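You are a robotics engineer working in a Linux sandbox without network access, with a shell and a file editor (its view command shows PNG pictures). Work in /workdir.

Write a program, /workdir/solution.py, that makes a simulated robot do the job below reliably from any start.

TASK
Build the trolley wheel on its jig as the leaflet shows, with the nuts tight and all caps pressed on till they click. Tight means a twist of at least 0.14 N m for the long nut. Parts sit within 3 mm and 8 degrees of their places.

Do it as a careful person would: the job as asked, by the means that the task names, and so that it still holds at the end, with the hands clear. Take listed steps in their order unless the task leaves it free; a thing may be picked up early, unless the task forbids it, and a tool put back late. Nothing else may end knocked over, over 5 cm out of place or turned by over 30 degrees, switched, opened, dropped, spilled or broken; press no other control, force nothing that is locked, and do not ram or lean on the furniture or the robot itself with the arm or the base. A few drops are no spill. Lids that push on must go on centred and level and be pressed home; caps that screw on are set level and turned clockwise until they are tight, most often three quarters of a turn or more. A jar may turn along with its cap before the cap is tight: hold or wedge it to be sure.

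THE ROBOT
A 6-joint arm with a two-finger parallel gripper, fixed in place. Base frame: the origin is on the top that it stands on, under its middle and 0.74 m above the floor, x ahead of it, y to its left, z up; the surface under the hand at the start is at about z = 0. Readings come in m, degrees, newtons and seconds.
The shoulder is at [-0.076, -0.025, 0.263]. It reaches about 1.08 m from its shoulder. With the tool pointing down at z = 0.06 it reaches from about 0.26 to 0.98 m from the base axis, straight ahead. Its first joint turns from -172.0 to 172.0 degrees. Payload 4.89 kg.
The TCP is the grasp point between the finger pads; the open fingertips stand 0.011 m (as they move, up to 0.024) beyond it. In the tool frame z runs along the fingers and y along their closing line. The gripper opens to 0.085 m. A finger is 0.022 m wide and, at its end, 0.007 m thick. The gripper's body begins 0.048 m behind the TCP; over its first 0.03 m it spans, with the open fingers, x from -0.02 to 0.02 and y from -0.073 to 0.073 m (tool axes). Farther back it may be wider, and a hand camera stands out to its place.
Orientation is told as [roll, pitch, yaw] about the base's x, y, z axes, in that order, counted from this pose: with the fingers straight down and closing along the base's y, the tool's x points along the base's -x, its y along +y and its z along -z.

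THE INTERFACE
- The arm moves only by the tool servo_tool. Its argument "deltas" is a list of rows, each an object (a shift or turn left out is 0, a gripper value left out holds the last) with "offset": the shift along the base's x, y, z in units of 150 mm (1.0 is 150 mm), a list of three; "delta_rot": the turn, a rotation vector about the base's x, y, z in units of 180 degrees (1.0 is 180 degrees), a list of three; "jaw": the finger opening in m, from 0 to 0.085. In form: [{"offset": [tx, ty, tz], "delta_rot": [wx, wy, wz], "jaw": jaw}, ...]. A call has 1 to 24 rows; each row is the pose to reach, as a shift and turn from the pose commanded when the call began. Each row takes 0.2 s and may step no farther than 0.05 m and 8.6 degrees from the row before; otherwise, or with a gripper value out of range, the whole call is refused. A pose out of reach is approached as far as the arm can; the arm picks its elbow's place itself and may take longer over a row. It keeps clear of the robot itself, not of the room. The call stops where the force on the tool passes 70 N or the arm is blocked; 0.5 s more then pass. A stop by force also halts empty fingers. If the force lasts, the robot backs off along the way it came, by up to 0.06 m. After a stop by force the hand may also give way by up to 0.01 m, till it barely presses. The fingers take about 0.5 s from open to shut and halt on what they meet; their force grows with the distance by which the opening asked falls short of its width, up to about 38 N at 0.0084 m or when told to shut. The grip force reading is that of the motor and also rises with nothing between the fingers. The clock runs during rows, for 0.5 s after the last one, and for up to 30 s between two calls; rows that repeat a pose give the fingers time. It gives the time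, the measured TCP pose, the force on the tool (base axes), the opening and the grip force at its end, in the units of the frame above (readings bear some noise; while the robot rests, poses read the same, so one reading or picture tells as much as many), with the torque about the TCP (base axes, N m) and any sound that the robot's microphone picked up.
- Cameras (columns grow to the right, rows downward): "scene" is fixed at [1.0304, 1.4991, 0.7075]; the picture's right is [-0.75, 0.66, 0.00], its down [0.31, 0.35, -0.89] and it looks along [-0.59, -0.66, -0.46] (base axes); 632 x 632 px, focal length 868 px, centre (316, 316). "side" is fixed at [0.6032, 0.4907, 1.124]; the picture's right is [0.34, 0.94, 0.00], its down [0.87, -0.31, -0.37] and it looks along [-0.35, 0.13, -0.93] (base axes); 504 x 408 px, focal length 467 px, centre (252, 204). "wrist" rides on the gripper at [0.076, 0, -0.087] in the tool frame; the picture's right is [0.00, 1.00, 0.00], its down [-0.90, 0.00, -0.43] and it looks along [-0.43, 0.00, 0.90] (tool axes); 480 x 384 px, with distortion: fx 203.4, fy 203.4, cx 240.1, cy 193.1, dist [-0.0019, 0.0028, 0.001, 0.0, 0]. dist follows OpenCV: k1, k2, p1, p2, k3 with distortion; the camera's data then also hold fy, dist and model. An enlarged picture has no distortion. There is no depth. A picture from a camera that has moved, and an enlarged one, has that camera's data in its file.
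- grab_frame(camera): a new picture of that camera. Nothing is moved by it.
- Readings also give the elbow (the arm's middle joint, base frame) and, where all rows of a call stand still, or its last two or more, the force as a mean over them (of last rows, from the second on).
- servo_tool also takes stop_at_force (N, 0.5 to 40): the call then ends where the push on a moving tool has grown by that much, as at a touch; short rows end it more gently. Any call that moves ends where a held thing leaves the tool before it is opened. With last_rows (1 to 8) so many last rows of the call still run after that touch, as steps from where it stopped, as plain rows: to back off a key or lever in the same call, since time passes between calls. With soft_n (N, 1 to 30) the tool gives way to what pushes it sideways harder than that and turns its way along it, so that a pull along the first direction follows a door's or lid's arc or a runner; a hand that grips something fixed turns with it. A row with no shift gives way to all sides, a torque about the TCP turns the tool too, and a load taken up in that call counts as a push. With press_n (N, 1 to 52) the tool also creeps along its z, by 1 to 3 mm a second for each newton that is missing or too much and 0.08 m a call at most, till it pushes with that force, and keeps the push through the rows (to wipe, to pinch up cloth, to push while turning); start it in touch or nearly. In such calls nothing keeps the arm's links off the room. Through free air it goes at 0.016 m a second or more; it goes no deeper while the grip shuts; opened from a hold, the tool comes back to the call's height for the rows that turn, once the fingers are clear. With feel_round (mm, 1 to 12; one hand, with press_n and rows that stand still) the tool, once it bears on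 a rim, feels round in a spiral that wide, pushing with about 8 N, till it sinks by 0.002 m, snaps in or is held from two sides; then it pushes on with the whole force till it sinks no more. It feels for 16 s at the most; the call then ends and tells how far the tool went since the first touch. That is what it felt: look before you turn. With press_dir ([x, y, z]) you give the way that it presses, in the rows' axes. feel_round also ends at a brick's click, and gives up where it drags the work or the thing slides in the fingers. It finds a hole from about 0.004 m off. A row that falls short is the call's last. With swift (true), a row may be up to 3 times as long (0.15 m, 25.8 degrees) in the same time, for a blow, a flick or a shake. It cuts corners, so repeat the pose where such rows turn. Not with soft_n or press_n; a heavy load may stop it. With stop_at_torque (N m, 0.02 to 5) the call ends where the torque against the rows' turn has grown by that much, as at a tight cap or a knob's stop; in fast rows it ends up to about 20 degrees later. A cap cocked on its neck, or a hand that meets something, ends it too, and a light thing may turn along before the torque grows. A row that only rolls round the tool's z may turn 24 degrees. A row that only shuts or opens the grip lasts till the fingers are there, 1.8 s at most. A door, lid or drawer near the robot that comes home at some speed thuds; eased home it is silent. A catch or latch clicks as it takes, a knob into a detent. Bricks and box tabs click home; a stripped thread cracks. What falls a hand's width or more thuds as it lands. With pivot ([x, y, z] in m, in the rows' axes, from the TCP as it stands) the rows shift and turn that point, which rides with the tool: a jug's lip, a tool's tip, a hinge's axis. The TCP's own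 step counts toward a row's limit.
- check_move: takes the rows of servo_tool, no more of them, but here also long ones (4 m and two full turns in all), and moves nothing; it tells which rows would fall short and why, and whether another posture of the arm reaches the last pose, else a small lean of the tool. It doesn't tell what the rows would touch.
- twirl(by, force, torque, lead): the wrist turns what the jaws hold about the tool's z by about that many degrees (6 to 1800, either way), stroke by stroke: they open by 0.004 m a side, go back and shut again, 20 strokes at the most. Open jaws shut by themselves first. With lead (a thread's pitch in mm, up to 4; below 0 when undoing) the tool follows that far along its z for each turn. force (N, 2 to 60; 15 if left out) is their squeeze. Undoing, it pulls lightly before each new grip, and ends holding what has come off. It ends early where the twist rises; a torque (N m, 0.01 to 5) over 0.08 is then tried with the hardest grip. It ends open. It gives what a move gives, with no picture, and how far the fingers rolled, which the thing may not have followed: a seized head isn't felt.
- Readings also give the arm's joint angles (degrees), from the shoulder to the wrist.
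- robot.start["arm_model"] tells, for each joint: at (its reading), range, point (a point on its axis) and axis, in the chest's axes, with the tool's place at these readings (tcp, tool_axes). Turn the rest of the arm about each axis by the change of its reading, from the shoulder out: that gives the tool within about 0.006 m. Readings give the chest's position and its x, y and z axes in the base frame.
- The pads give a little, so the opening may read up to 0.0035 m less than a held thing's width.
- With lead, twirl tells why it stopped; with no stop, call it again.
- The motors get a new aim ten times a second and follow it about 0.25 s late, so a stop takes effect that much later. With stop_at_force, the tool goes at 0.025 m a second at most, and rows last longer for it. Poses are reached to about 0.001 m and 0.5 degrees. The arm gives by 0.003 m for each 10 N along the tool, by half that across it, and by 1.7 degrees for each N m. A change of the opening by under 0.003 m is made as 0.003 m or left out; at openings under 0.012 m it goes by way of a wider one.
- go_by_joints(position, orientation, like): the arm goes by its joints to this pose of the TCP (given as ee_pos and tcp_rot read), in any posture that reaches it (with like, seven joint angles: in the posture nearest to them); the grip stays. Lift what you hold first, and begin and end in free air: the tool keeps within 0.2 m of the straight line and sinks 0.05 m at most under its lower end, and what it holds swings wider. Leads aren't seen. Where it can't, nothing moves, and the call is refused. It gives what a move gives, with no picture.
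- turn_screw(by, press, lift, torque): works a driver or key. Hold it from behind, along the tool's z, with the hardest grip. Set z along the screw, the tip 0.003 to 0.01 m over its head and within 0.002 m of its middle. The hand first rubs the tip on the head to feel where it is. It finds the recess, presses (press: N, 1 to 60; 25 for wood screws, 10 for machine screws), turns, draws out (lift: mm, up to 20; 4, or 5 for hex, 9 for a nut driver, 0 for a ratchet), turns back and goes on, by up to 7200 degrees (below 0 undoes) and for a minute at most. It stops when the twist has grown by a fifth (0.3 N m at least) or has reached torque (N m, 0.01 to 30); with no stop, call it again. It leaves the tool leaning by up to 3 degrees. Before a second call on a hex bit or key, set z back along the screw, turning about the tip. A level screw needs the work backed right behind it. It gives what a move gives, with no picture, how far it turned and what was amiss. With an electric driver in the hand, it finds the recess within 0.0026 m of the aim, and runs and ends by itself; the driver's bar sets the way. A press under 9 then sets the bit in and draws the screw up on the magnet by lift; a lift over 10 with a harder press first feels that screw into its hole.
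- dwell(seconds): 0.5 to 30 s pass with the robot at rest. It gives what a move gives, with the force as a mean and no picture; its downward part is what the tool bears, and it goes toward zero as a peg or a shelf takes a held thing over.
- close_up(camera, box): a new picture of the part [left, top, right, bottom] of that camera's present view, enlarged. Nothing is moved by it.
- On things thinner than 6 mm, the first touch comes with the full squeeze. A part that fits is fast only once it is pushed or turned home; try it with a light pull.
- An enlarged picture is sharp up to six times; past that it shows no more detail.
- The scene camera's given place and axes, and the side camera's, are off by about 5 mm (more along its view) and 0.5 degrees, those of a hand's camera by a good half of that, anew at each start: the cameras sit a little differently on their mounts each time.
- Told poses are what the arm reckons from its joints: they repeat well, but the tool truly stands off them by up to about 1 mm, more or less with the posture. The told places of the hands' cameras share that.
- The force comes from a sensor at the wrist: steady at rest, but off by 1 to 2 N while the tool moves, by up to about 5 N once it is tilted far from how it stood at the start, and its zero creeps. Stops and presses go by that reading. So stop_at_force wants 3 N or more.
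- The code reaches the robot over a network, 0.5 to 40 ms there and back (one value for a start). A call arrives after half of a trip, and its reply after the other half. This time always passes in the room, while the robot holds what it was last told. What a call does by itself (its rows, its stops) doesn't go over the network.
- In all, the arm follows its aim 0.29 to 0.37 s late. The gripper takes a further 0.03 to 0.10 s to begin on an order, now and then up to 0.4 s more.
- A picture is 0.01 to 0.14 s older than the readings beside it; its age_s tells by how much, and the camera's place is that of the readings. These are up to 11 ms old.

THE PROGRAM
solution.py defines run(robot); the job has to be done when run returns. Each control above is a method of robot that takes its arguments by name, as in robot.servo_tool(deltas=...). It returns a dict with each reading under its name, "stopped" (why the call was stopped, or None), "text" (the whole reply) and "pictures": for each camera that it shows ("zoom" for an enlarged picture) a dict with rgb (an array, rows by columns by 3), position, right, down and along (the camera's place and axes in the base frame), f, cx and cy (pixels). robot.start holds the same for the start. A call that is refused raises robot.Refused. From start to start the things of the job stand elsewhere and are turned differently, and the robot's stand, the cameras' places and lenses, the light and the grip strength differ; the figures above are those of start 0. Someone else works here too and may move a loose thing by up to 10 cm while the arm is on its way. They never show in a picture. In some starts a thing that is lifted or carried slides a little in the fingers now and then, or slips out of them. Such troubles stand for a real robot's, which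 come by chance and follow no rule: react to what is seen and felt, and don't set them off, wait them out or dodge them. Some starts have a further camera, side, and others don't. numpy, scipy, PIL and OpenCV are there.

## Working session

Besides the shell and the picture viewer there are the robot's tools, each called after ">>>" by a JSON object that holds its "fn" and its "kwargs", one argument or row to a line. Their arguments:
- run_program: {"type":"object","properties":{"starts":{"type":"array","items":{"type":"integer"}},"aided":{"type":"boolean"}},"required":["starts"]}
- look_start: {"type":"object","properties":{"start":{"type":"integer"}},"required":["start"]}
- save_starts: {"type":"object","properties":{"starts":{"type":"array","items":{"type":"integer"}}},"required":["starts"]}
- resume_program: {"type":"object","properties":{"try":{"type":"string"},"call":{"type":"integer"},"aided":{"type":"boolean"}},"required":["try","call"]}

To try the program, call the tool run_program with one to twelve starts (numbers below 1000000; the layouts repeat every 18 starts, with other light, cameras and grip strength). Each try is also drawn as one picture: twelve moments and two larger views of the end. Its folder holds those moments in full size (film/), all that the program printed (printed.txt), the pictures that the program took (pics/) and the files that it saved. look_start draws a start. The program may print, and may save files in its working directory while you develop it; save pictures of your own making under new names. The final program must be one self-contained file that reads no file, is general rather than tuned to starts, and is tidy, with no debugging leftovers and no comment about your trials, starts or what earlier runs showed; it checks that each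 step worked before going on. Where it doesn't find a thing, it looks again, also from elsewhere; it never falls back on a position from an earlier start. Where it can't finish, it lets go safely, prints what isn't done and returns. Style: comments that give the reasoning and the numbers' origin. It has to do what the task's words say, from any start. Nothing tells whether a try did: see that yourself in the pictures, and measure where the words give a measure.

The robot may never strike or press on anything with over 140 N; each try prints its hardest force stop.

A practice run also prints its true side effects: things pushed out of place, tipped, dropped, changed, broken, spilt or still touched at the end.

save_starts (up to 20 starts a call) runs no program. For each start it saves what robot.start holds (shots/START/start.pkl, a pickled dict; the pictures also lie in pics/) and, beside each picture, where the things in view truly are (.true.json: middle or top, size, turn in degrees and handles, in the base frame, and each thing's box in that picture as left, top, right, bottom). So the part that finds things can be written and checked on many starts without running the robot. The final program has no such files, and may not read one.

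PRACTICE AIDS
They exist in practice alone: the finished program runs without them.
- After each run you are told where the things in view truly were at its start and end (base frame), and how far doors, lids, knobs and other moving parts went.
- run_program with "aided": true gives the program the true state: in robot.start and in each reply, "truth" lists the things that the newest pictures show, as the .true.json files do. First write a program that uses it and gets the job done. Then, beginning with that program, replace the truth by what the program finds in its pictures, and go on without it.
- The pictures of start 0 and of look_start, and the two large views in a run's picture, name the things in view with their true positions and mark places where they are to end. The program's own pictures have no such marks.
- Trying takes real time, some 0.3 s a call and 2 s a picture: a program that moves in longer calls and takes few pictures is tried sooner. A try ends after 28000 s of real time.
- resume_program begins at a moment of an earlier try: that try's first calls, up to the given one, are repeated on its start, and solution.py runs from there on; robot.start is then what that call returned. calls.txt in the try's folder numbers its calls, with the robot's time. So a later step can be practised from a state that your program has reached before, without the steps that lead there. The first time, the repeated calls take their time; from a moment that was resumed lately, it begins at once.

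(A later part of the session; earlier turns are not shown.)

View /workdir/tmp/m_a.png

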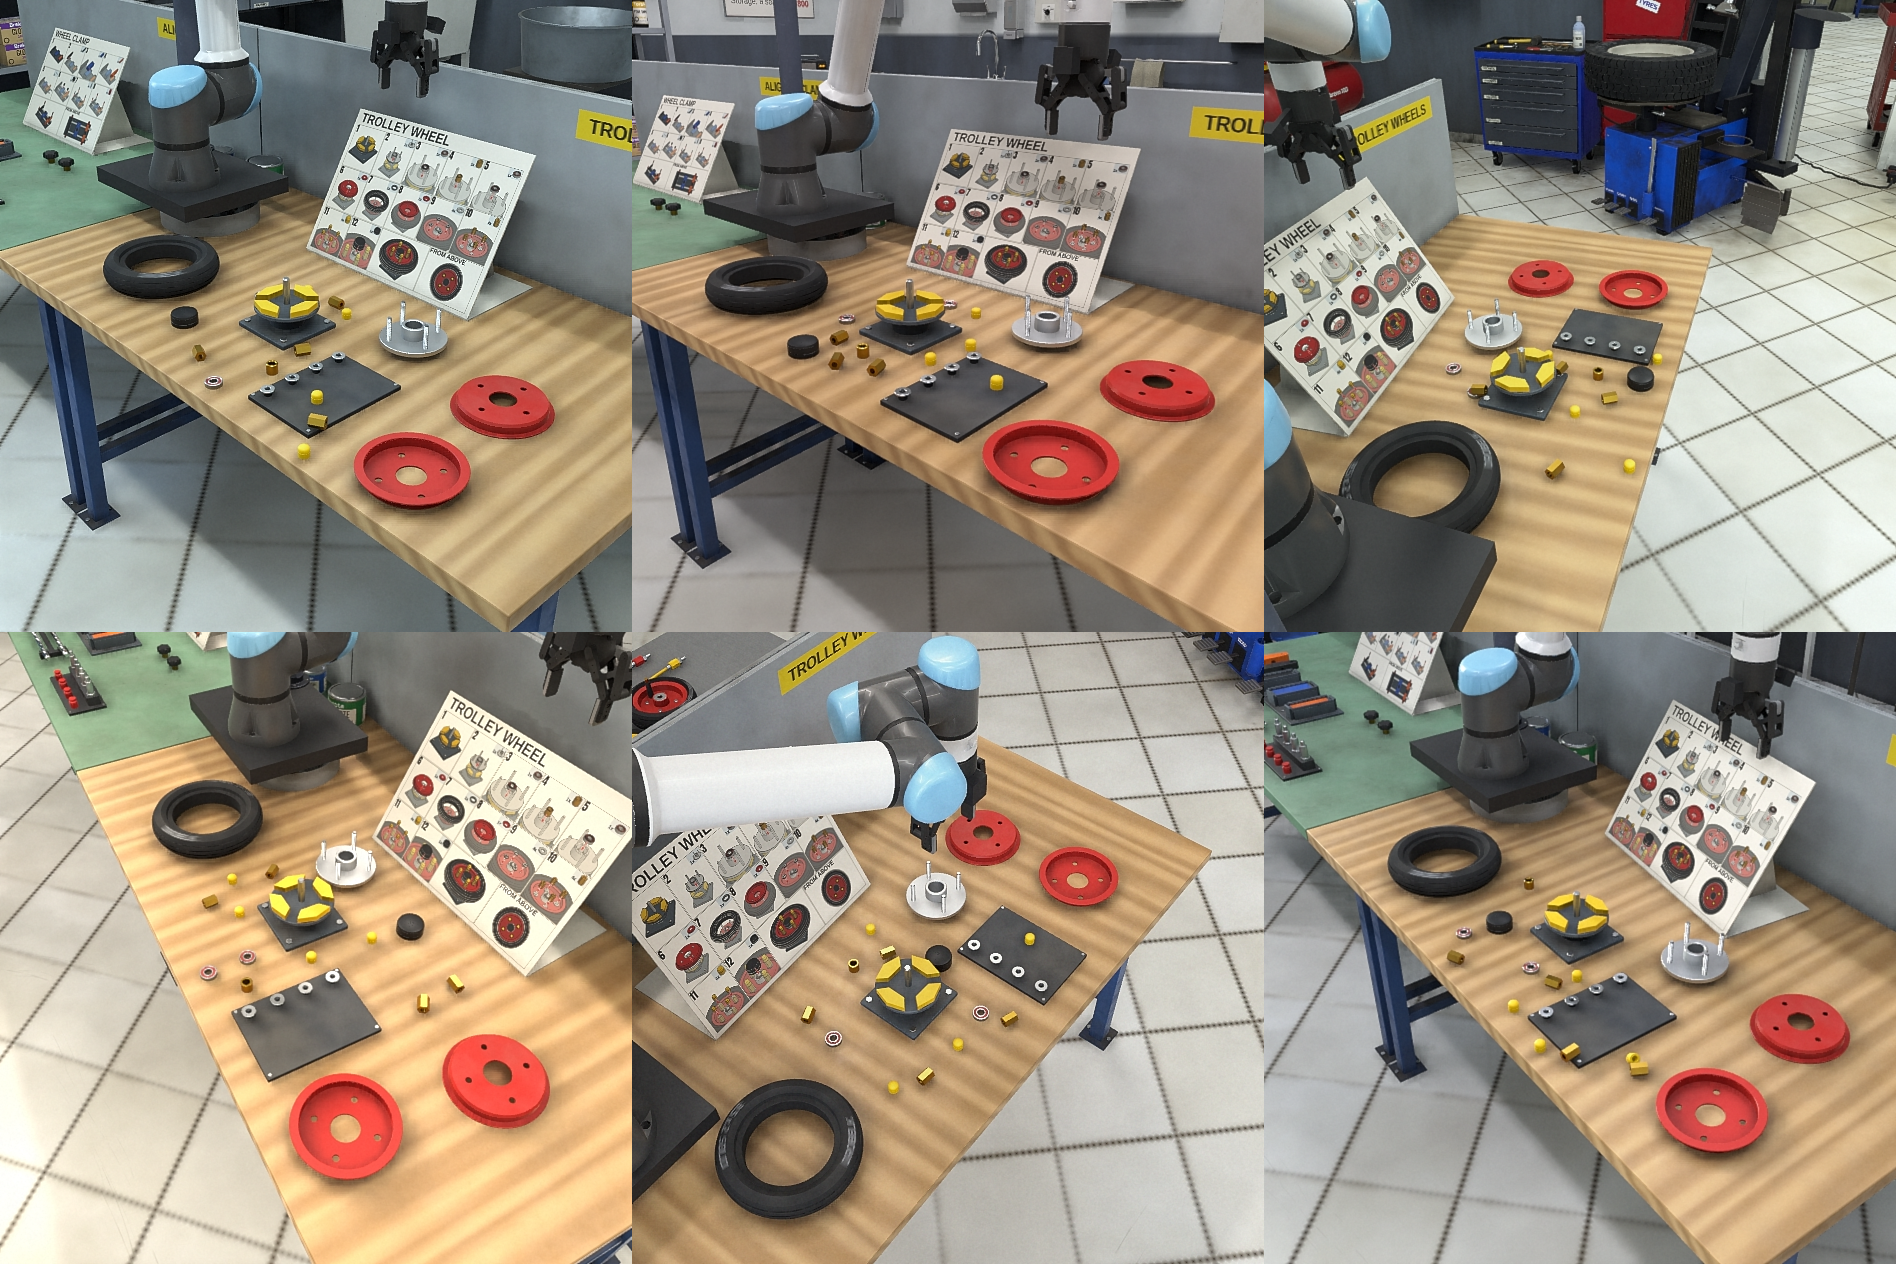

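View /workdir/tmp/m_b.png

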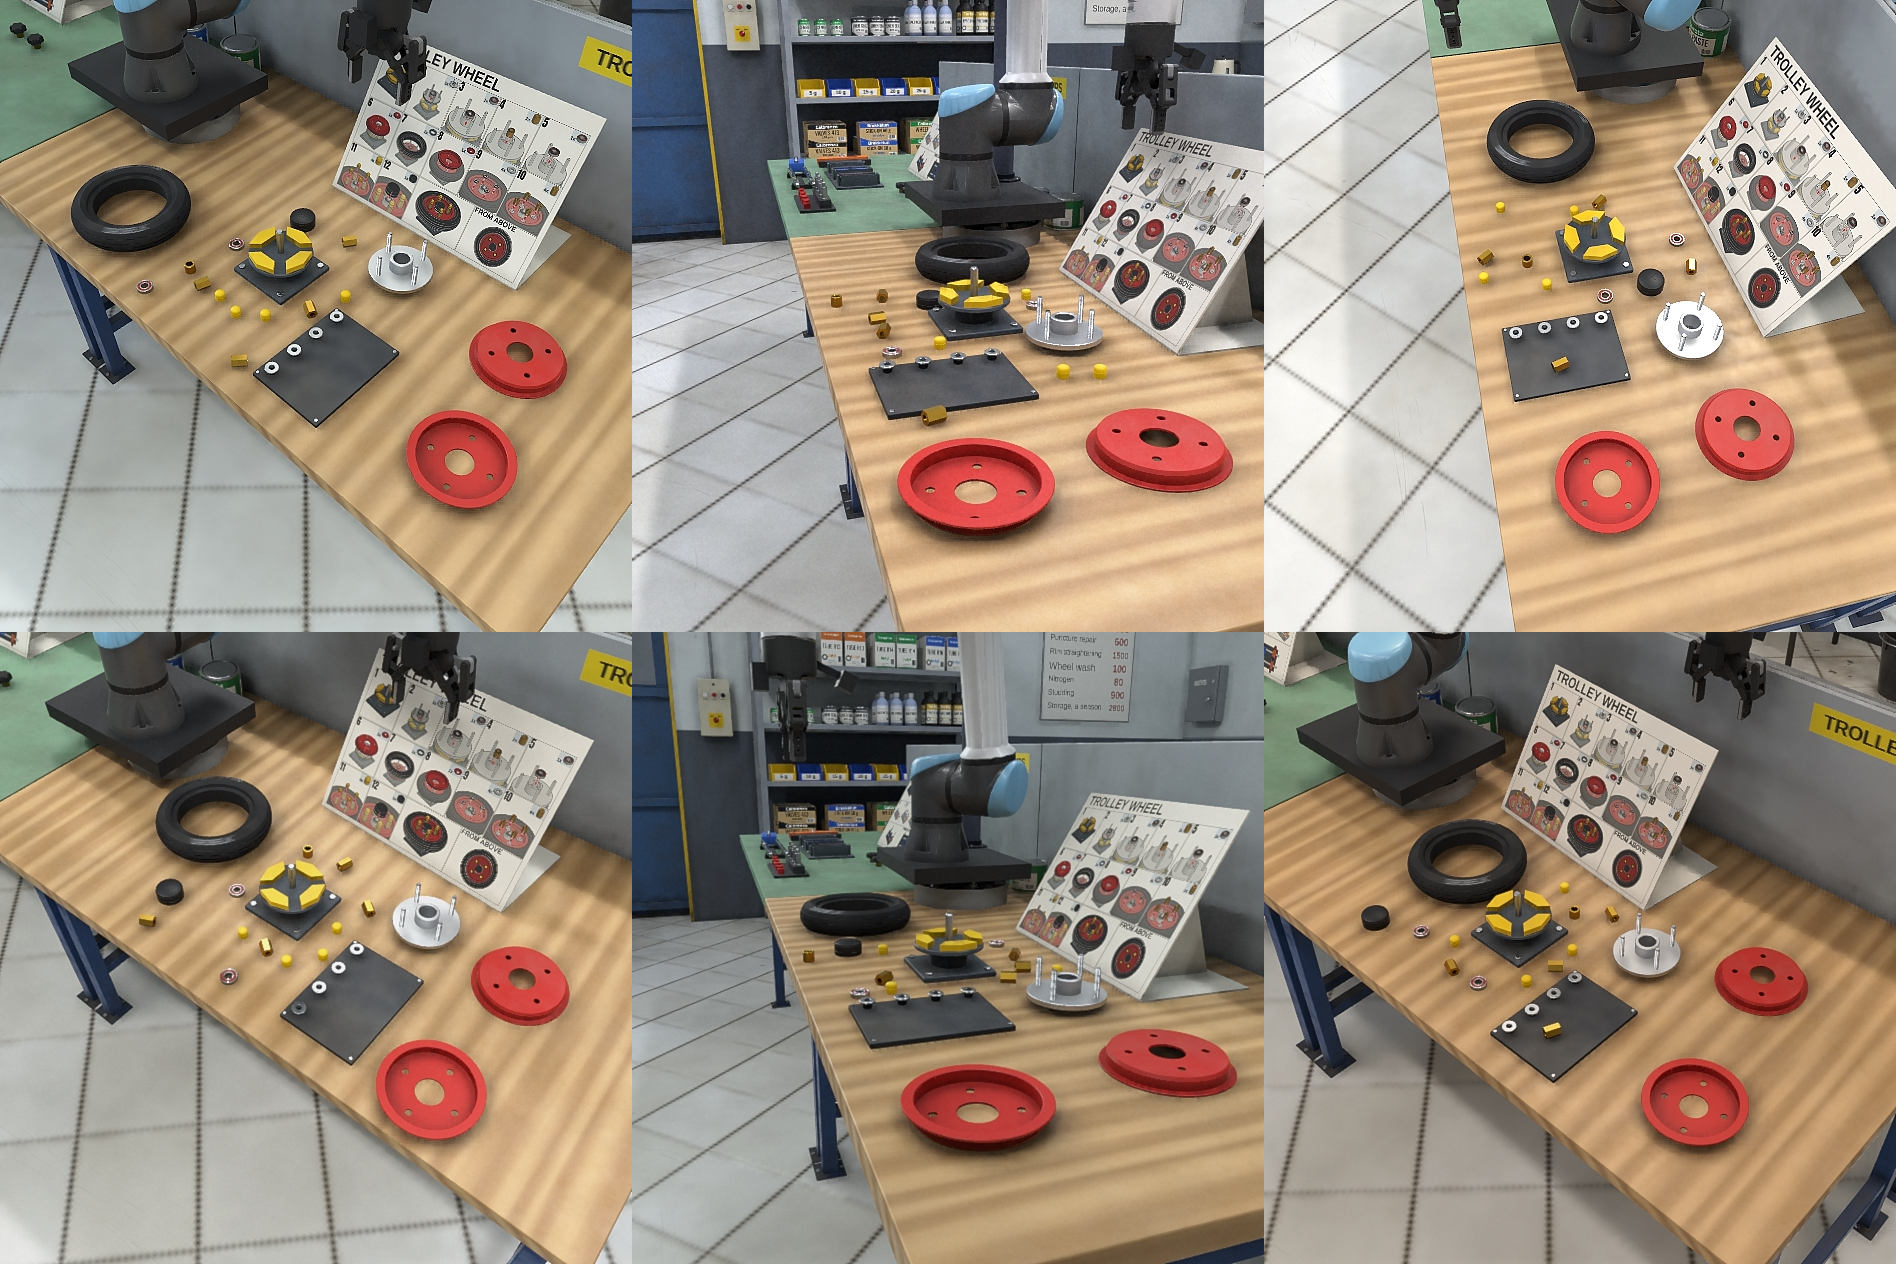

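View /workdir/tmp/m_c.png

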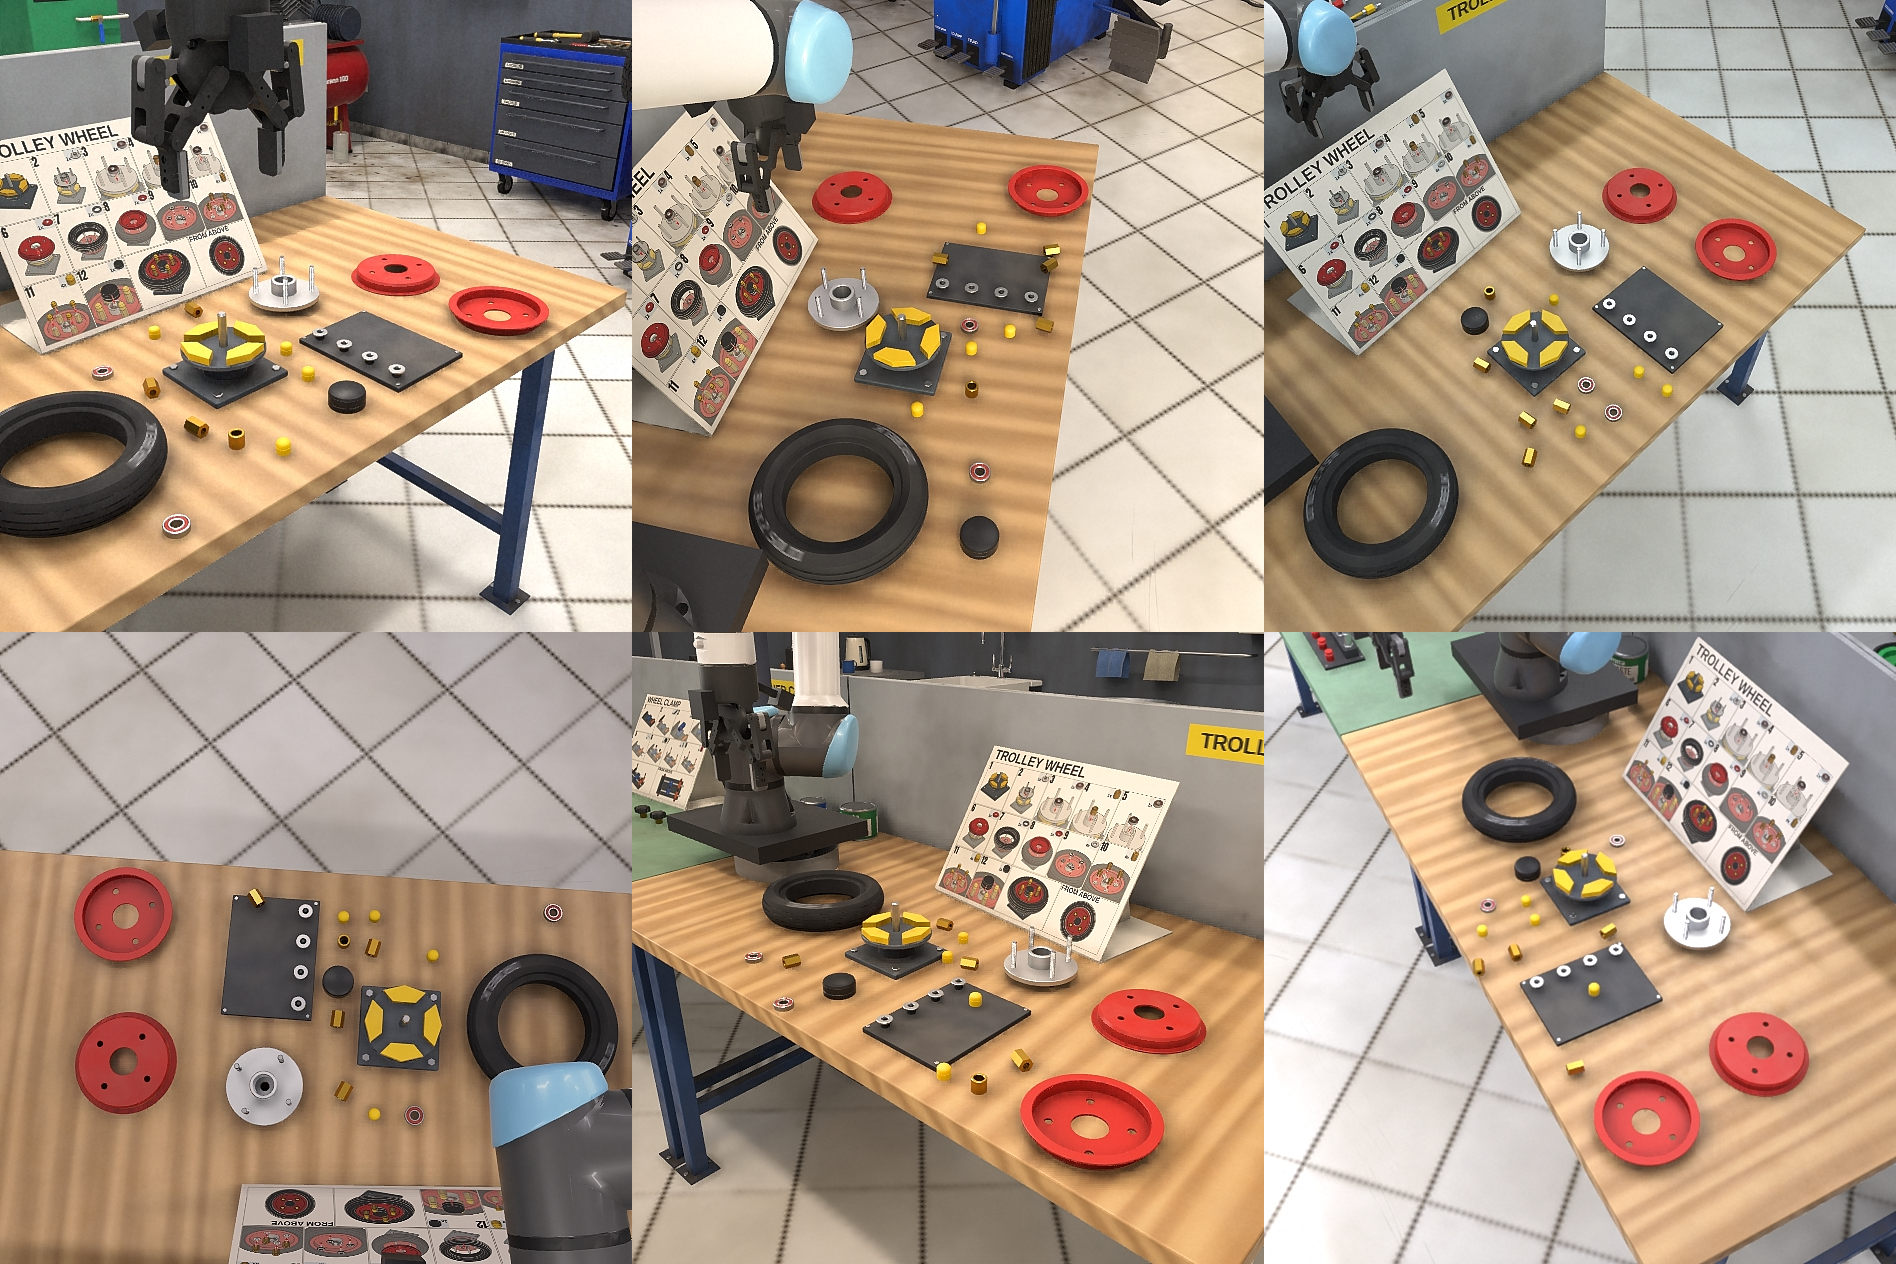

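```bash
cd /workdir; cat > solution.py <<'EOF'
import numpy as np, json
def run(robot):
    print(json.dumps(robot.start.get('truth'))[:6000])
    print([m for m in dir(robot) if not m.startswith('__')])
    for cam, box in [('scene',[340,120,440,220]),('scene',[430,140,540,250]),('scene',[305,170,410,275]),('scene',[390,200,510,320]),
                     ('scene',[230,260,350,360]),('scene',[365,285,460,370]),('scene',[245,340,355,440]),('scene',[345,420,480,520]),('scene',[440,360,565,450]),('scene',[95,220,225,335]),
                     ('side',[40,40,150,130]),('side',[130,15,240,105]),('side',[65,95,165,180]),('side',[140,70,245,160]),('side',[160,190,240,270])]:
        r = robot.close_up(camera=cam, box=box)
        p = r['pictures']['zoom']
        print(cam, box, {k:(v.shape if k=='rgb' else v) for k,v in p.items()})
    print(r['text'])
EOF
```

```text
(no output)
```

>>> {"fn": "run_program", "kwargs": {
  "starts": [0],
  "aided": true
}}

```text
start 0: the program ran to its end; ended at 0 s after 15 calls; force stops 0; side effects: none; picture: runs/003_start0/film.png
truly, at the start (base frame, m): 
truly, at the end (base frame, m): 
': array([-0.7471,  0.6647,  0.    ]), 'down': array([ 0.308 ,  0.3461, -0.8862]), 'along': array([-0.5891, -0.6621, -0.4633]), 'f': 4988.2, 'cx': 407.9, 'cy': -109.2, 'age_s': 0.039, 'rgb': (632, 632, 3)}
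scene [345, 420, 480, 520] {'position': array([1.0304, 1.4991, 0.7075]), 'right': array([-0.7471,  0.6647,  0.    ]), 'down': array([ 0.308 ,  0.3461, -0.8862]), 'along': array([-0.5891, -0.6621, -0.4633]), 'f': 4064.5, 'cx': -135.8, 'cy': -404.9, 'age_s': 0.035, 'rgb': (632, 632, 3)}
scene [440, 360, 565, 450] {'position': array([1.0304, 1.4991, 0.7075]), 'right': array([-0.7471,  0.6647,  0.    ]), 'down': array([ 0.308 ,  0.3461, -0.8862]), 'along': array([-0.5891, -0.6621, -0.4633]), 'f': 4389.6, 'cx': -626.9, 'cy': -134.0, 'age_s': 0.032, 'rgb': (632, 632, 3)}
scene [95, 220, 225, 335] {'position': array([1.0304, 1.4991, 0.7075]), 'right': array([-0.7471,  0.6647,  0.    ]), 'down': array([ 0.308 ,  0.3461, -0.8862]), 'along': array([-0.5891, -0.6621, -0.4633]), 'f': 4220.8, 'cx': 1074.4, 'cy': 503.2, 'age_s': 0.029, 'rgb': (632, 632, 3)}
side [40, 40, 150, 130] {'position': array([0.6032, 0.4907, 1.124 ]), 'right': array([0.3355, 0.942 , 0.    ]), 'down': array([ 0.8736, -0.3111, -0.3741]), 'along': array([-0.3524,  0.1255, -0.9274]), 'f': 2116.1, 'cx': 963.7, 'cy': 743.5, 'age_s': 0.027, 'rgb': (408, 504, 3)}
side [130, 15, 240, 105] {'position': array([0.6032, 0.4907, 1.124 ]), 'right': array([0.3355, 0.942 , 0.    ]), 'down': array([ 0.8736, -0.3111, -0.3741]), 'along': array([-0.3524,  0.1255, -0.9274]), 'f': 2116.1, 'cx': 555.7, 'cy': 856.8, 'age_s': 0.024, 'rgb': (408, 504, 3)}
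side [65, 95, 165, 180] {'position': array([0.6032, 0.4907, 1.124 ]), 'right': array([0.3355, 0.942 , 0.    ]), 'down': array([ 0.8736, -0.3111, -0.3741]), 'along': array([-0.3524,  0.1255, -0.9274]), 'f': 2240.6, 'cx': 909.6, 'cy': 523.2, 'age_s': 0.044, 'rgb': (408, 504, 3)}
side [140, 70, 245, 160] {'position': array([0.6032, 0.4907, 1.124 ]), 'right': array([0.3355, 0.942 , 0.    ]), 'down': array([ 0.8736, -0.3111, -0.3741]), 'along': array([-0.3524,  0.1255, -0.9274]), 'f': 2116.1, 'cx': 521.7, 'cy': 607.5, 'age_s': 0.04, 'rgb': (408, 504, 3)}
side [160, 190, 240, 270] {'position': array([0.6032, 0.4907, 1.124 ]), 'right': array([0.3355, 0.942 , 0.    ]), 'down': array([ 0.8736, -0.3111, -0.3741]), 'along': array([-0.3524,  0.1255, -0.9274]), 'f': 2380.6, 'cx': 517.2, 'cy': 71.4, 'age_s': 0.037, 'rgb': (408, 504, 3)}
5.10 times; it has an f, cx and cy of its own
```

```bash
cd /workdir; ls runs/003_start0 runs/003_start0/pics | tr '\n' ' '; head -c 1500 runs/003_start0/printed.txt; python3 -c "
from PIL import Image
import glob
fs=sorted(glob.glob('runs/003_start0/pics/*zoom.png'))
print(len(fs))
W=Image.new('RGB',(632*2,632*2))
for k in range(4): W.paste(Image.open(fs[k]),((k%2)*632,(k//2)*632))
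W.save('tmp/a.png')
W=Image.new('RGB',(632*3,632*2))
for k in range(6): W.paste(Image.open(fs[4+k]),((k%3)*632,(k//3)*632))
W.save('tmp/b.png')
"
```

```text
runs/003_start0: calls.txt film film.png pics printed.txt solution.py  runs/003_start0/pics: 000_scene.json 000_scene.png 000_side.json 000_side.png 000_wrist.json 000_wrist.png 001_zoom.json 001_zoom.png 002_zoom.json 002_zoom.png 003_zoom.json 003_zoom.png 004_zoom.json 004_zoom.png 005_zoom.json 005_zoom.png 006_zoom.json 006_zoom.png 007_zoom.json 007_zoom.png 008_zoom.json 008_zoom.png 009_zoom.json 009_zoom.png 010_zoom.json 010_zoom.png 011_zoom.json 011_zoom.png 012_zoom.json 012_zoom.png 013_zoom.json 013_zoom.png 014_zoom.json 014_zoom.png 015_zoom.json 015_zoom.png []
['Refused', '_answer', '_n', 'start']
scene [340, 120, 440, 220] {'position': array([1.0304, 1.4991, 0.7075]), 'right': array([-0.7471,  0.6647,  0.    ]), 'down': array([ 0.308 ,  0.3461, -0.8862]), 'along': array([-0.5891, -0.6621, -0.4633]), 'f': 5487.0, 'cx': -151.7, 'cy': 1238.7, 'age_s': 0.025, 'rgb': (632, 632, 3)}
scene [430, 140, 540, 250] {'position': array([1.0304, 1.4991, 0.7075]), 'right': array([-0.7471,  0.6647,  0.    ]), 'down': array([ 0.308 ,  0.3461, -0.8862]), 'along': array([-0.5891, -0.6621, -0.4633]), 'f': 4988.2, 'cx': -655.0, 'cy': 1011.2, 'age_s': 0.022, 'rgb': (632, 632, 3)}
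scene [305, 170, 410, 275] {'position': array([1.0304, 1.4991, 0.7075]), 'right': array([-0.7471,  0.6647,  0.    ]), 'down': array([ 0.308 ,  0.3461, -0.8862]), 'along': array([-0.5891, -0.6621, -0.4633]), 'f': 5225.8, 'cx': 66.2, 'cy': 878.8, 'age_s': 0.042, 'rgb': (632, 632, 3)}
scene [390, 200, 510, 320] {'position': array([1.0304, 1.4991, 0.7075]), 'right': array([-0.7471,  0.6647,  0.    ]), 'down': array([ 0.308 ,  0.3461, -0.8862]), 'along': array([-0.5891, -0.6621, -0.4633]), 'f': 4572.5, 'cx': -389.7, 'cy': 610.9, 'age_s': 0.015, 'rgb': (632, 632, 3)}
scene [230, 260, 350, 360] {'position': array([1.0304, 1.4991, 0.7075]), 'right': array([-0.7471,  0.6647,  0.    ]), 'down': array([ 0.308 ,  0.3461, -0.8862]), 'along': array([-0.5891, -0.6621, -0.4633]), 'f': 4572.5, 'cx': 452.9, 'cy': 347.6, 'age_s': 0.045, 'rgb': (632, 632, 3)}
scene [365, 285, 460, 370] {'positi15
```

View /workdir/tmp/a.png

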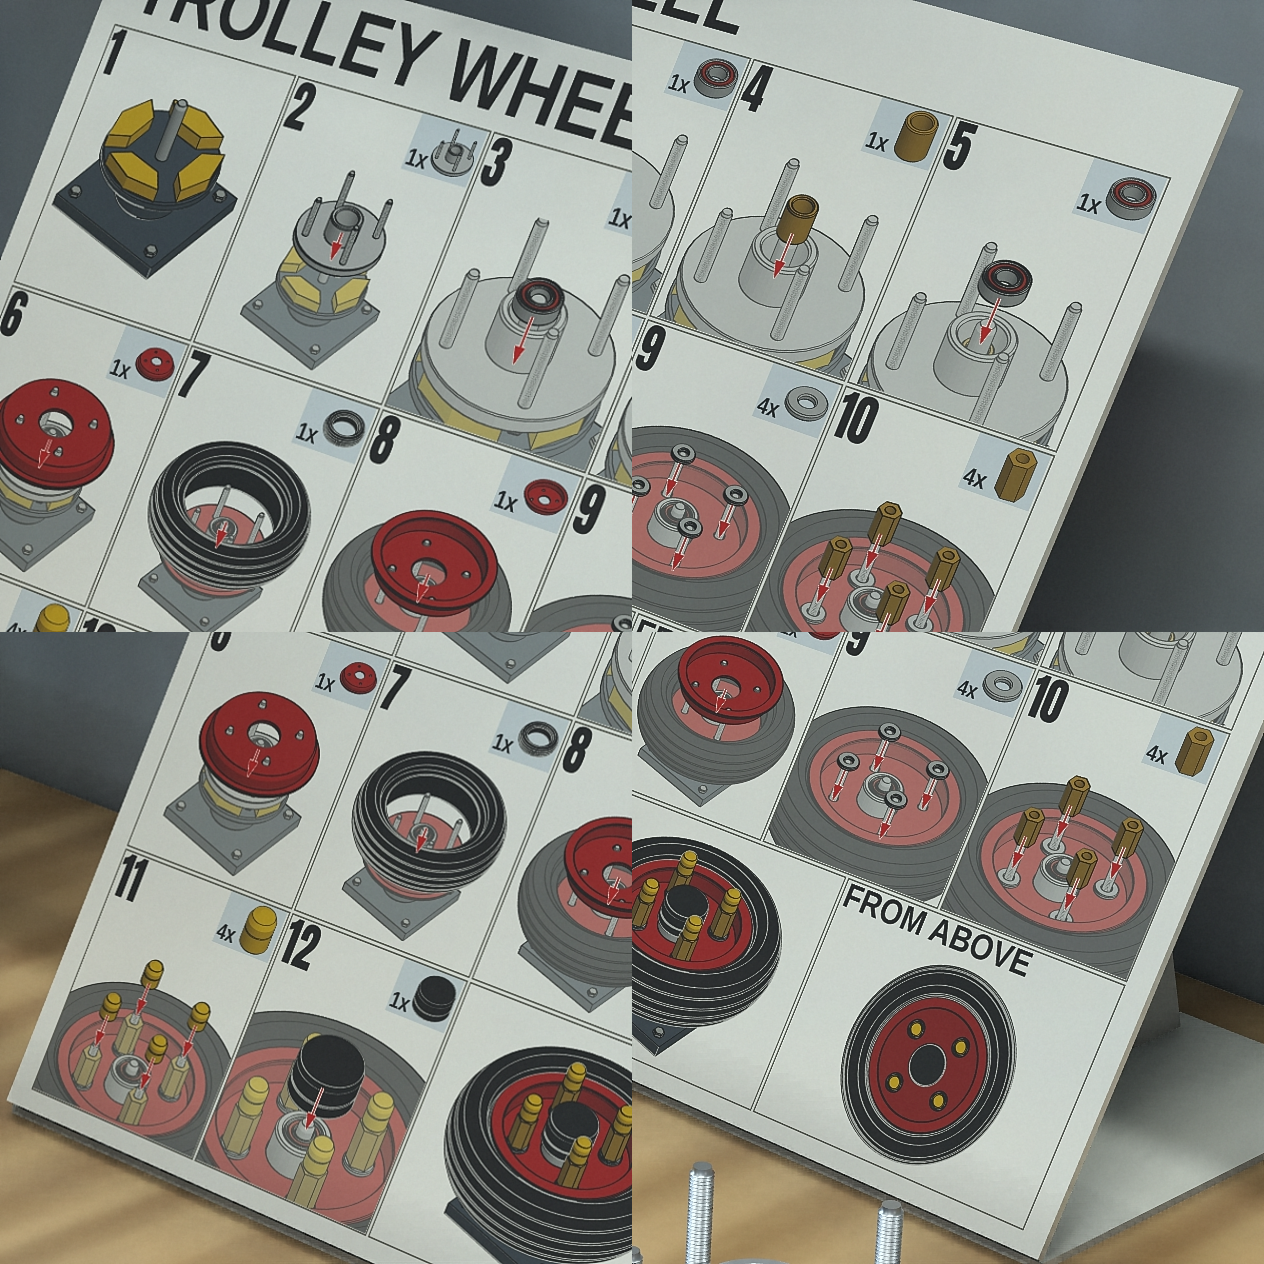

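View /workdir/tmp/b.png

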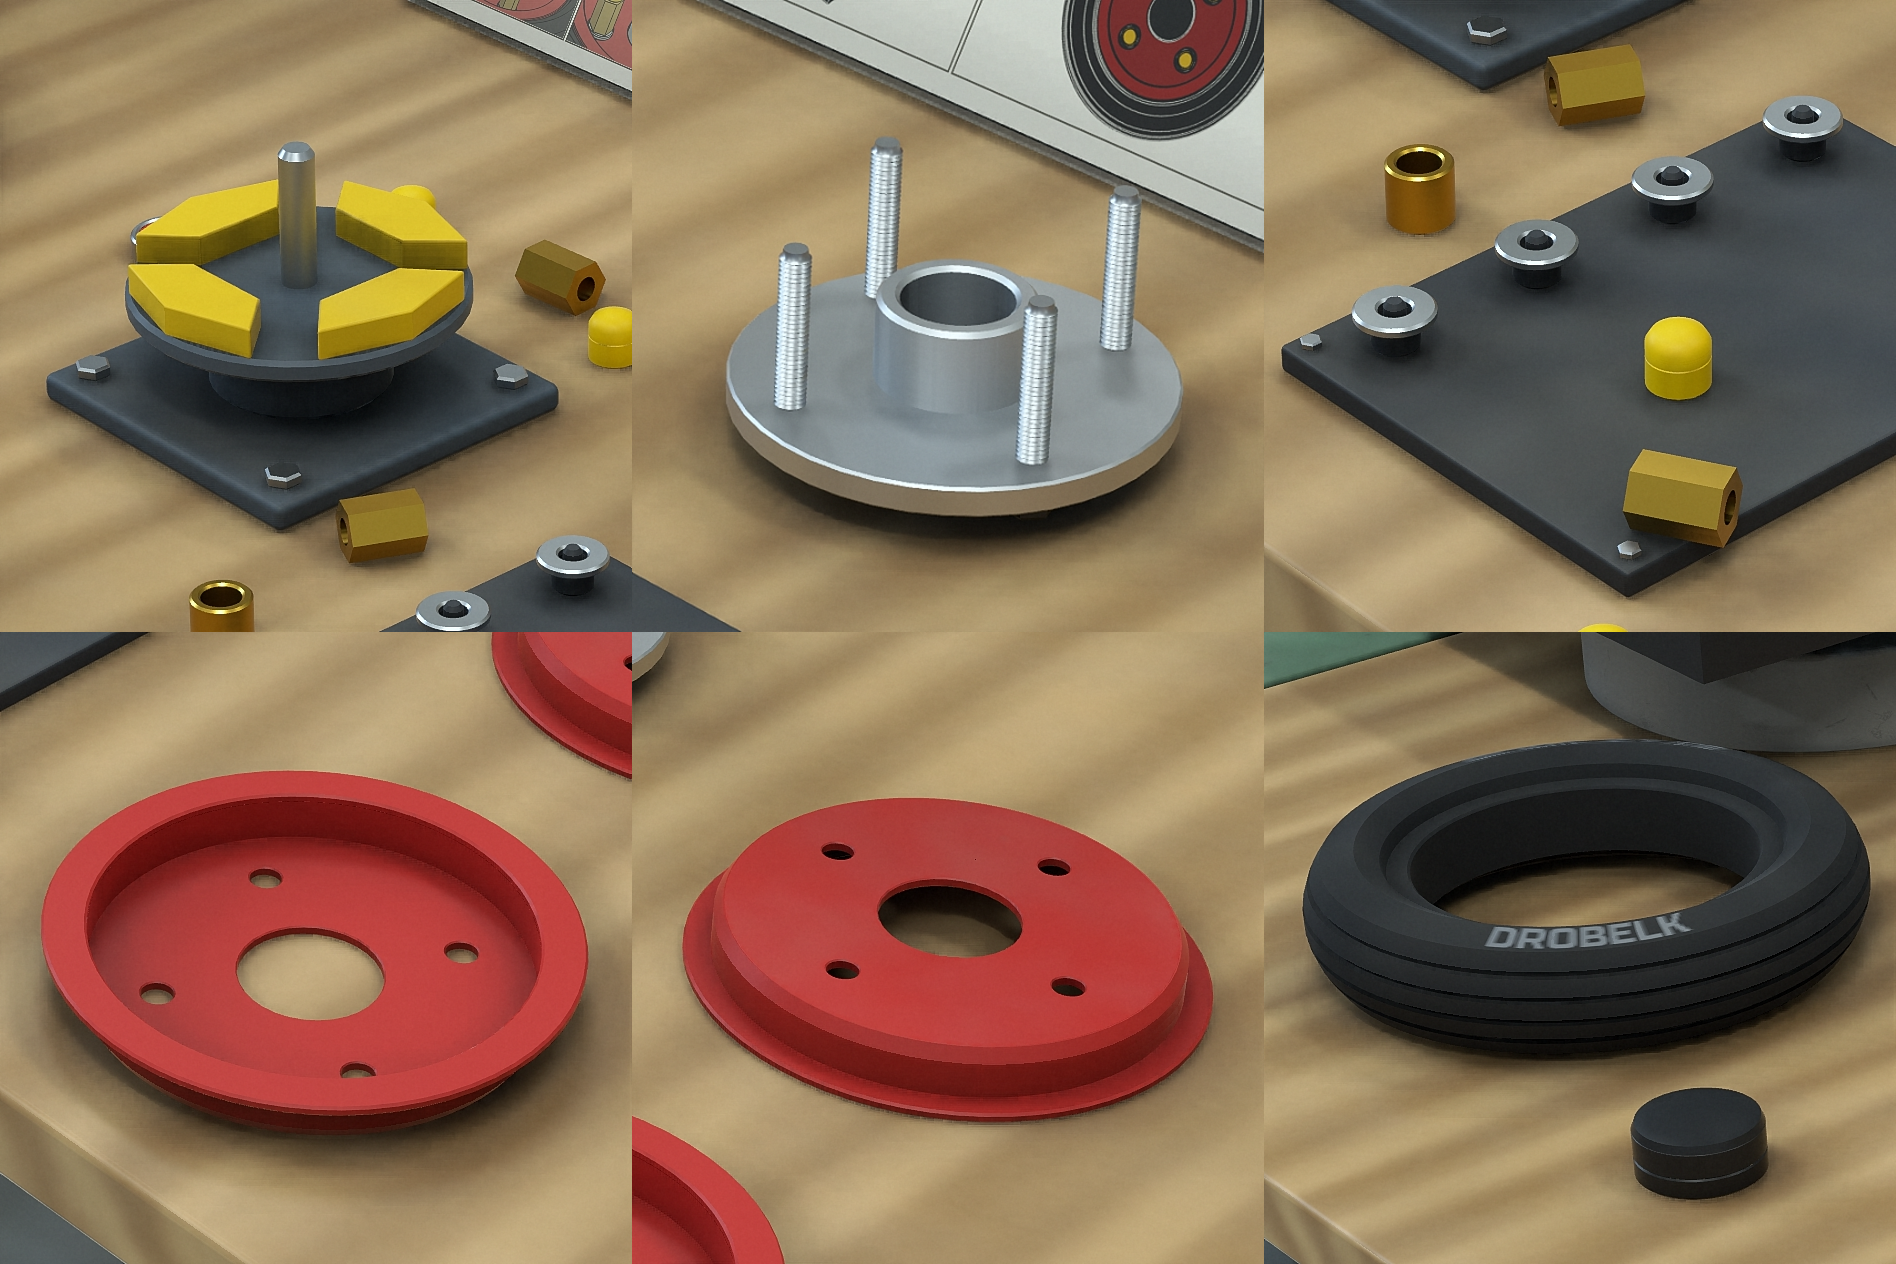

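```bash
cd /workdir; python3 -c "
import pickle, numpy as np
for i in range(18):
    s=pickle.load(open(f'shots/{i}/start.pkl','rb'))
    w=s['pictures']['wrist']
    print(i,s['ee_pos'],s['tcp_rot'],s['joint angles'],s['chest position'],w['f'],w['rgb'].shape[:2],w.get('dist'),w.get('model'))
"
mkdir -p dev; cat > dev/exp1.py <<'EOF'
import numpy as np, json, pickle, time
from scipy.spatial.transform import Rotation as Rot
R0=np.diag([-1.,1,-1])
def ori(yaw,pitch=0): return Rot.from_euler('z',yaw,degrees=True).as_matrix()@Rot.from_euler('y',pitch,degrees=True).as_matrix()@R0
class A:
    def __init__(s,robot):
        s.r=robot; s.take(robot.start); s.cp=s.p.copy(); s.cR=s.R.copy()
    def take(s,r):
        s.last=r; s.p=np.array(r['ee_pos']); s.R=Rot.from_euler('xyz',r['tcp_rot'],degrees=True).as_matrix()@R0
    def move(s,p,R,jaw=None,**k):
        p=np.array(p,float)
        while True:
            d=p-s.cp; w=Rot.from_matrix(R@s.cR.T).as_rotvec()
            n=int(max(1,np.ceil(np.linalg.norm(d)/0.045),np.ceil(np.degrees(np.linalg.norm(w))/8)))
            m=min(n,24)
            rows=[dict(offset=list(d*(i/n)/0.15),delta_rot=list(w*(i/n)/np.pi)) for i in range(1,m+1)]
            if jaw is not None:
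                for r in rows: r['jaw']=jaw
            t=time.time()
            r=s.r.servo_tool(deltas=rows,**k); s.take(r)
            s.cp=s.cp+d*m/n; s.cR=Rot.from_rotvec(w*m/n).as_matrix()@s.cR
            print('mv',np.round((s.p-s.cp)*1000,1),np.round(np.degrees(Rot.from_matrix(s.R@s.cR.T).as_rotvec()),2),r['stopped'],list(r['pictures']),round(time.time()-t,2),r['joint angles'])
            if m==n: return r
def run(robot):
    a=A(robot); log=[]
    def snap(box=None):
        t=time.time()
        r=robot.grab_frame(camera='wrist') if box is None else robot.close_up(camera='wrist',box=box)
        print('pic',round(time.time()-t,2), list(r.keys()), len(r.get('truth',[])))
        log.append(r)
    r=a.move([0.2,0.5,0.36],ori(0)); print(r['text'])
    a.move([0.2,0.5,0.25],ori(0)); snap(); snap([120,50,360,242])
    a.move([0.2,0.5,0.25],ori(90)); snap(); snap([120,50,360,242])
    a.move([0.2,0.5,0.25],ori(180)); snap(); snap([120,50,360,242])
    a.move([0.2,0.75,0.25],ori(90)); snap()
    a.move([0.295,0.653,0.10],ori(90)); snap(); snap([120,100,360,292])
    r=a.move([0.295,0.653,0.10],ori(90),jaw=0.0); snap(); snap([180,190,300,286])
    print(r['text'])
    r=robot.dwell(seconds=1.0); print(r['text'])
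    print(json.dumps(log[1].get('truth')))
    pickle.dump(log,open('log.pkl','wb'))
EOF
cp dev/exp1.py solution.py
```

```text
0 [-0.1541, 0.4207, 0.3394] [-0.1, 0.0, -0.1] [100.4, -3.4, 0.0, 109.0, 105.6, 90.0, 100.5] [-0.0, -0.0002, 0.2631] 203.4 (384, 480) [-0.0019  0.0028  0.001   0.      0.    ] radial
1 [-0.0273, 0.6438, 0.3123] [0.0, 0.0, 0.1] [85.8, 21.8, 0.0, 83.5, 105.3, 90.0, 85.7] [-0.0, -0.0, 0.263] 203.4 (384, 480) [-0.0019  0.0028  0.001   0.      0.    ] radial
2 [0.5707, 0.2736, 0.3166] [0.1, 0.0, -0.1] [14.8, 12.3, 0.0, 95.5, 107.8, 89.9, 14.9] [-0.0001, -0.0001, 0.2629] 203.4 (384, 480) [-0.0019  0.0028  0.001   0.      0.    ] radial
3 [-0.169, 0.5722, 0.3659] [0.0, 0.0, 0.0] [99.2, 15.7, 0.0, 83.8, 99.5, 90.0, 99.2] [0.0002, 0.0, 0.263] 203.4 (384, 480) [-0.0019  0.0028  0.001   0.      0.    ] radial
4 [0.2011, 0.608, 0.3259] [0.1, 0.0, 0.0] [64.5, 17.8, 0.0, 86.9, 104.8, 90.0, 64.5] [-0.0002, 0.0001, 0.2631] 203.4 (384, 480) [-0.0019  0.0028  0.001   0.      0.    ] radial
5 [-0.1435, 0.5162, 0.2787] [-0.2, 0.1, -0.1] [97.5, 11.0, 0.0, 103.0, 113.8, 89.9, 97.5] [-0.0001, -0.0, 0.2629] 203.4 (384, 480) [-0.0019  0.0028  0.001   0.      0.    ] radial
6 [0.0343, 0.5526, 0.3085] [0.1, 0.0, 0.0] [78.7, 9.2, 0.0, 100.6, 109.8, 90.0, 78.7] [0.0, -0.0001, 0.2631] 203.4 (384, 480) [-0.0019  0.0028  0.001   0.      0.    ] radial
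7 [-0.1017, 0.4367, 0.2869] [0.0, 0.1, 0.0] [93.6, -1.7, 0.0, 115.6, 113.9, 89.9, 93.5] [-0.0002, -0.0001, 0.263] 203.4 (384, 480) [-0.0019  0.0028  0.001   0.      0.    ] radial
8 [0.3858, 0.3203, 0.3642] [0.0, 0.1, -0.1] [27.4, -6.3, 0.0, 108.0, 101.6, 90.0, 27.5] [-0.0001, -0.0001, 0.263] 203.4 (384, 480) [-0.0019  0.0028  0.001   0.      0.    ] radial
9 [-0.0458, 0.5679, 0.2867] [0.0, 0.0, 0.0] [87.1, 13.4, 0.0, 98.7, 112.1, 90.0, 87.1] [-0.0001, -0.0001, 0.2632] 203.4 (384, 480) [-0.0019  0.0028  0.001   0.      0.    ] radial
10 [0.4225, 0.4456, 0.3347] [0.0, 0.0, 0.0] [37.4, 11.0, 0.0, 94.3, 105.2, 90.0, 37.4] [0.0, -0.0001, 0.2631] 203.4 (384, 480) [-0.0019  0.0028  0.001   0.      0.    ] radial
11 [-0.2153, 0.5767, 0.3021] [0.0, 0.0, -0.1] [103.4, 20.7, 0.0, 86.5, 107.3, 90.0, 103.5] [-0.0001, -0.0, 0.2632] 203.4 (384, 480) [-0.0019  0.0028  0.001   0.      0.    ] radial
12 [0.3485, 0.3295, 0.3626] [-0.1, 0.1, 0.1] [31.0, -9.0, 0.0, 110.4, 101.3, 90.1, 31.0] [0.0, 0.0, 0.2629] 203.4 (384, 480) [-0.0019  0.0028  0.001   0.      0.    ] radial
13 [0.0586, 0.4945, 0.3006] [0.0, 0.0, 0.0] [74.4, 1.6, 0.0, 110.2, 111.8, 90.0, 74.5] [-0.0001, -0.0001, 0.263] 203.4 (384, 480) [-0.0019  0.0028  0.001   0.      0.    ] radial
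14 [-0.1873, 0.4662, 0.2955] [0.0, 0.0, 0.0] [103.3, 6.4, 0.0, 105.8, 112.2, 90.0, 103.3] [0.0001, -0.0001, 0.2629] 203.4 (384, 480) [-0.0019  0.0028  0.001   0.      0.    ] radial
15 [-0.1602, 0.5373, 0.3742] [0.0, 0.0, 0.0] [98.9, 10.6, 0.0, 88.8, 99.4, 90.0, 98.9] [-0.0, -0.0, 0.2629] 203.4 (384, 480) [-0.0019  0.0028  0.001   0.      0.    ] radial
16 [0.3023, 0.349, 0.286] [-0.1, 0.0, 0.2] [36.9, -7.6, 0.0, 121.0, 113.4, 90.0, 36.7] [0.0, 0.0001, 0.2631] 203.4 (384, 480) [-0.0019  0.0028  0.001   0.      0.    ] radial
17 [0.395, 0.2238, 0.3366] [0.0, 0.0, 0.0] [14.3, -13.6, 0.0, 118.0, 104.4, 90.0, 14.3] [0.0, 0.0002, 0.2631] 203.4 (384, 480) [-0.0019  0.0028  0.001   0.      0.    ] radial
```

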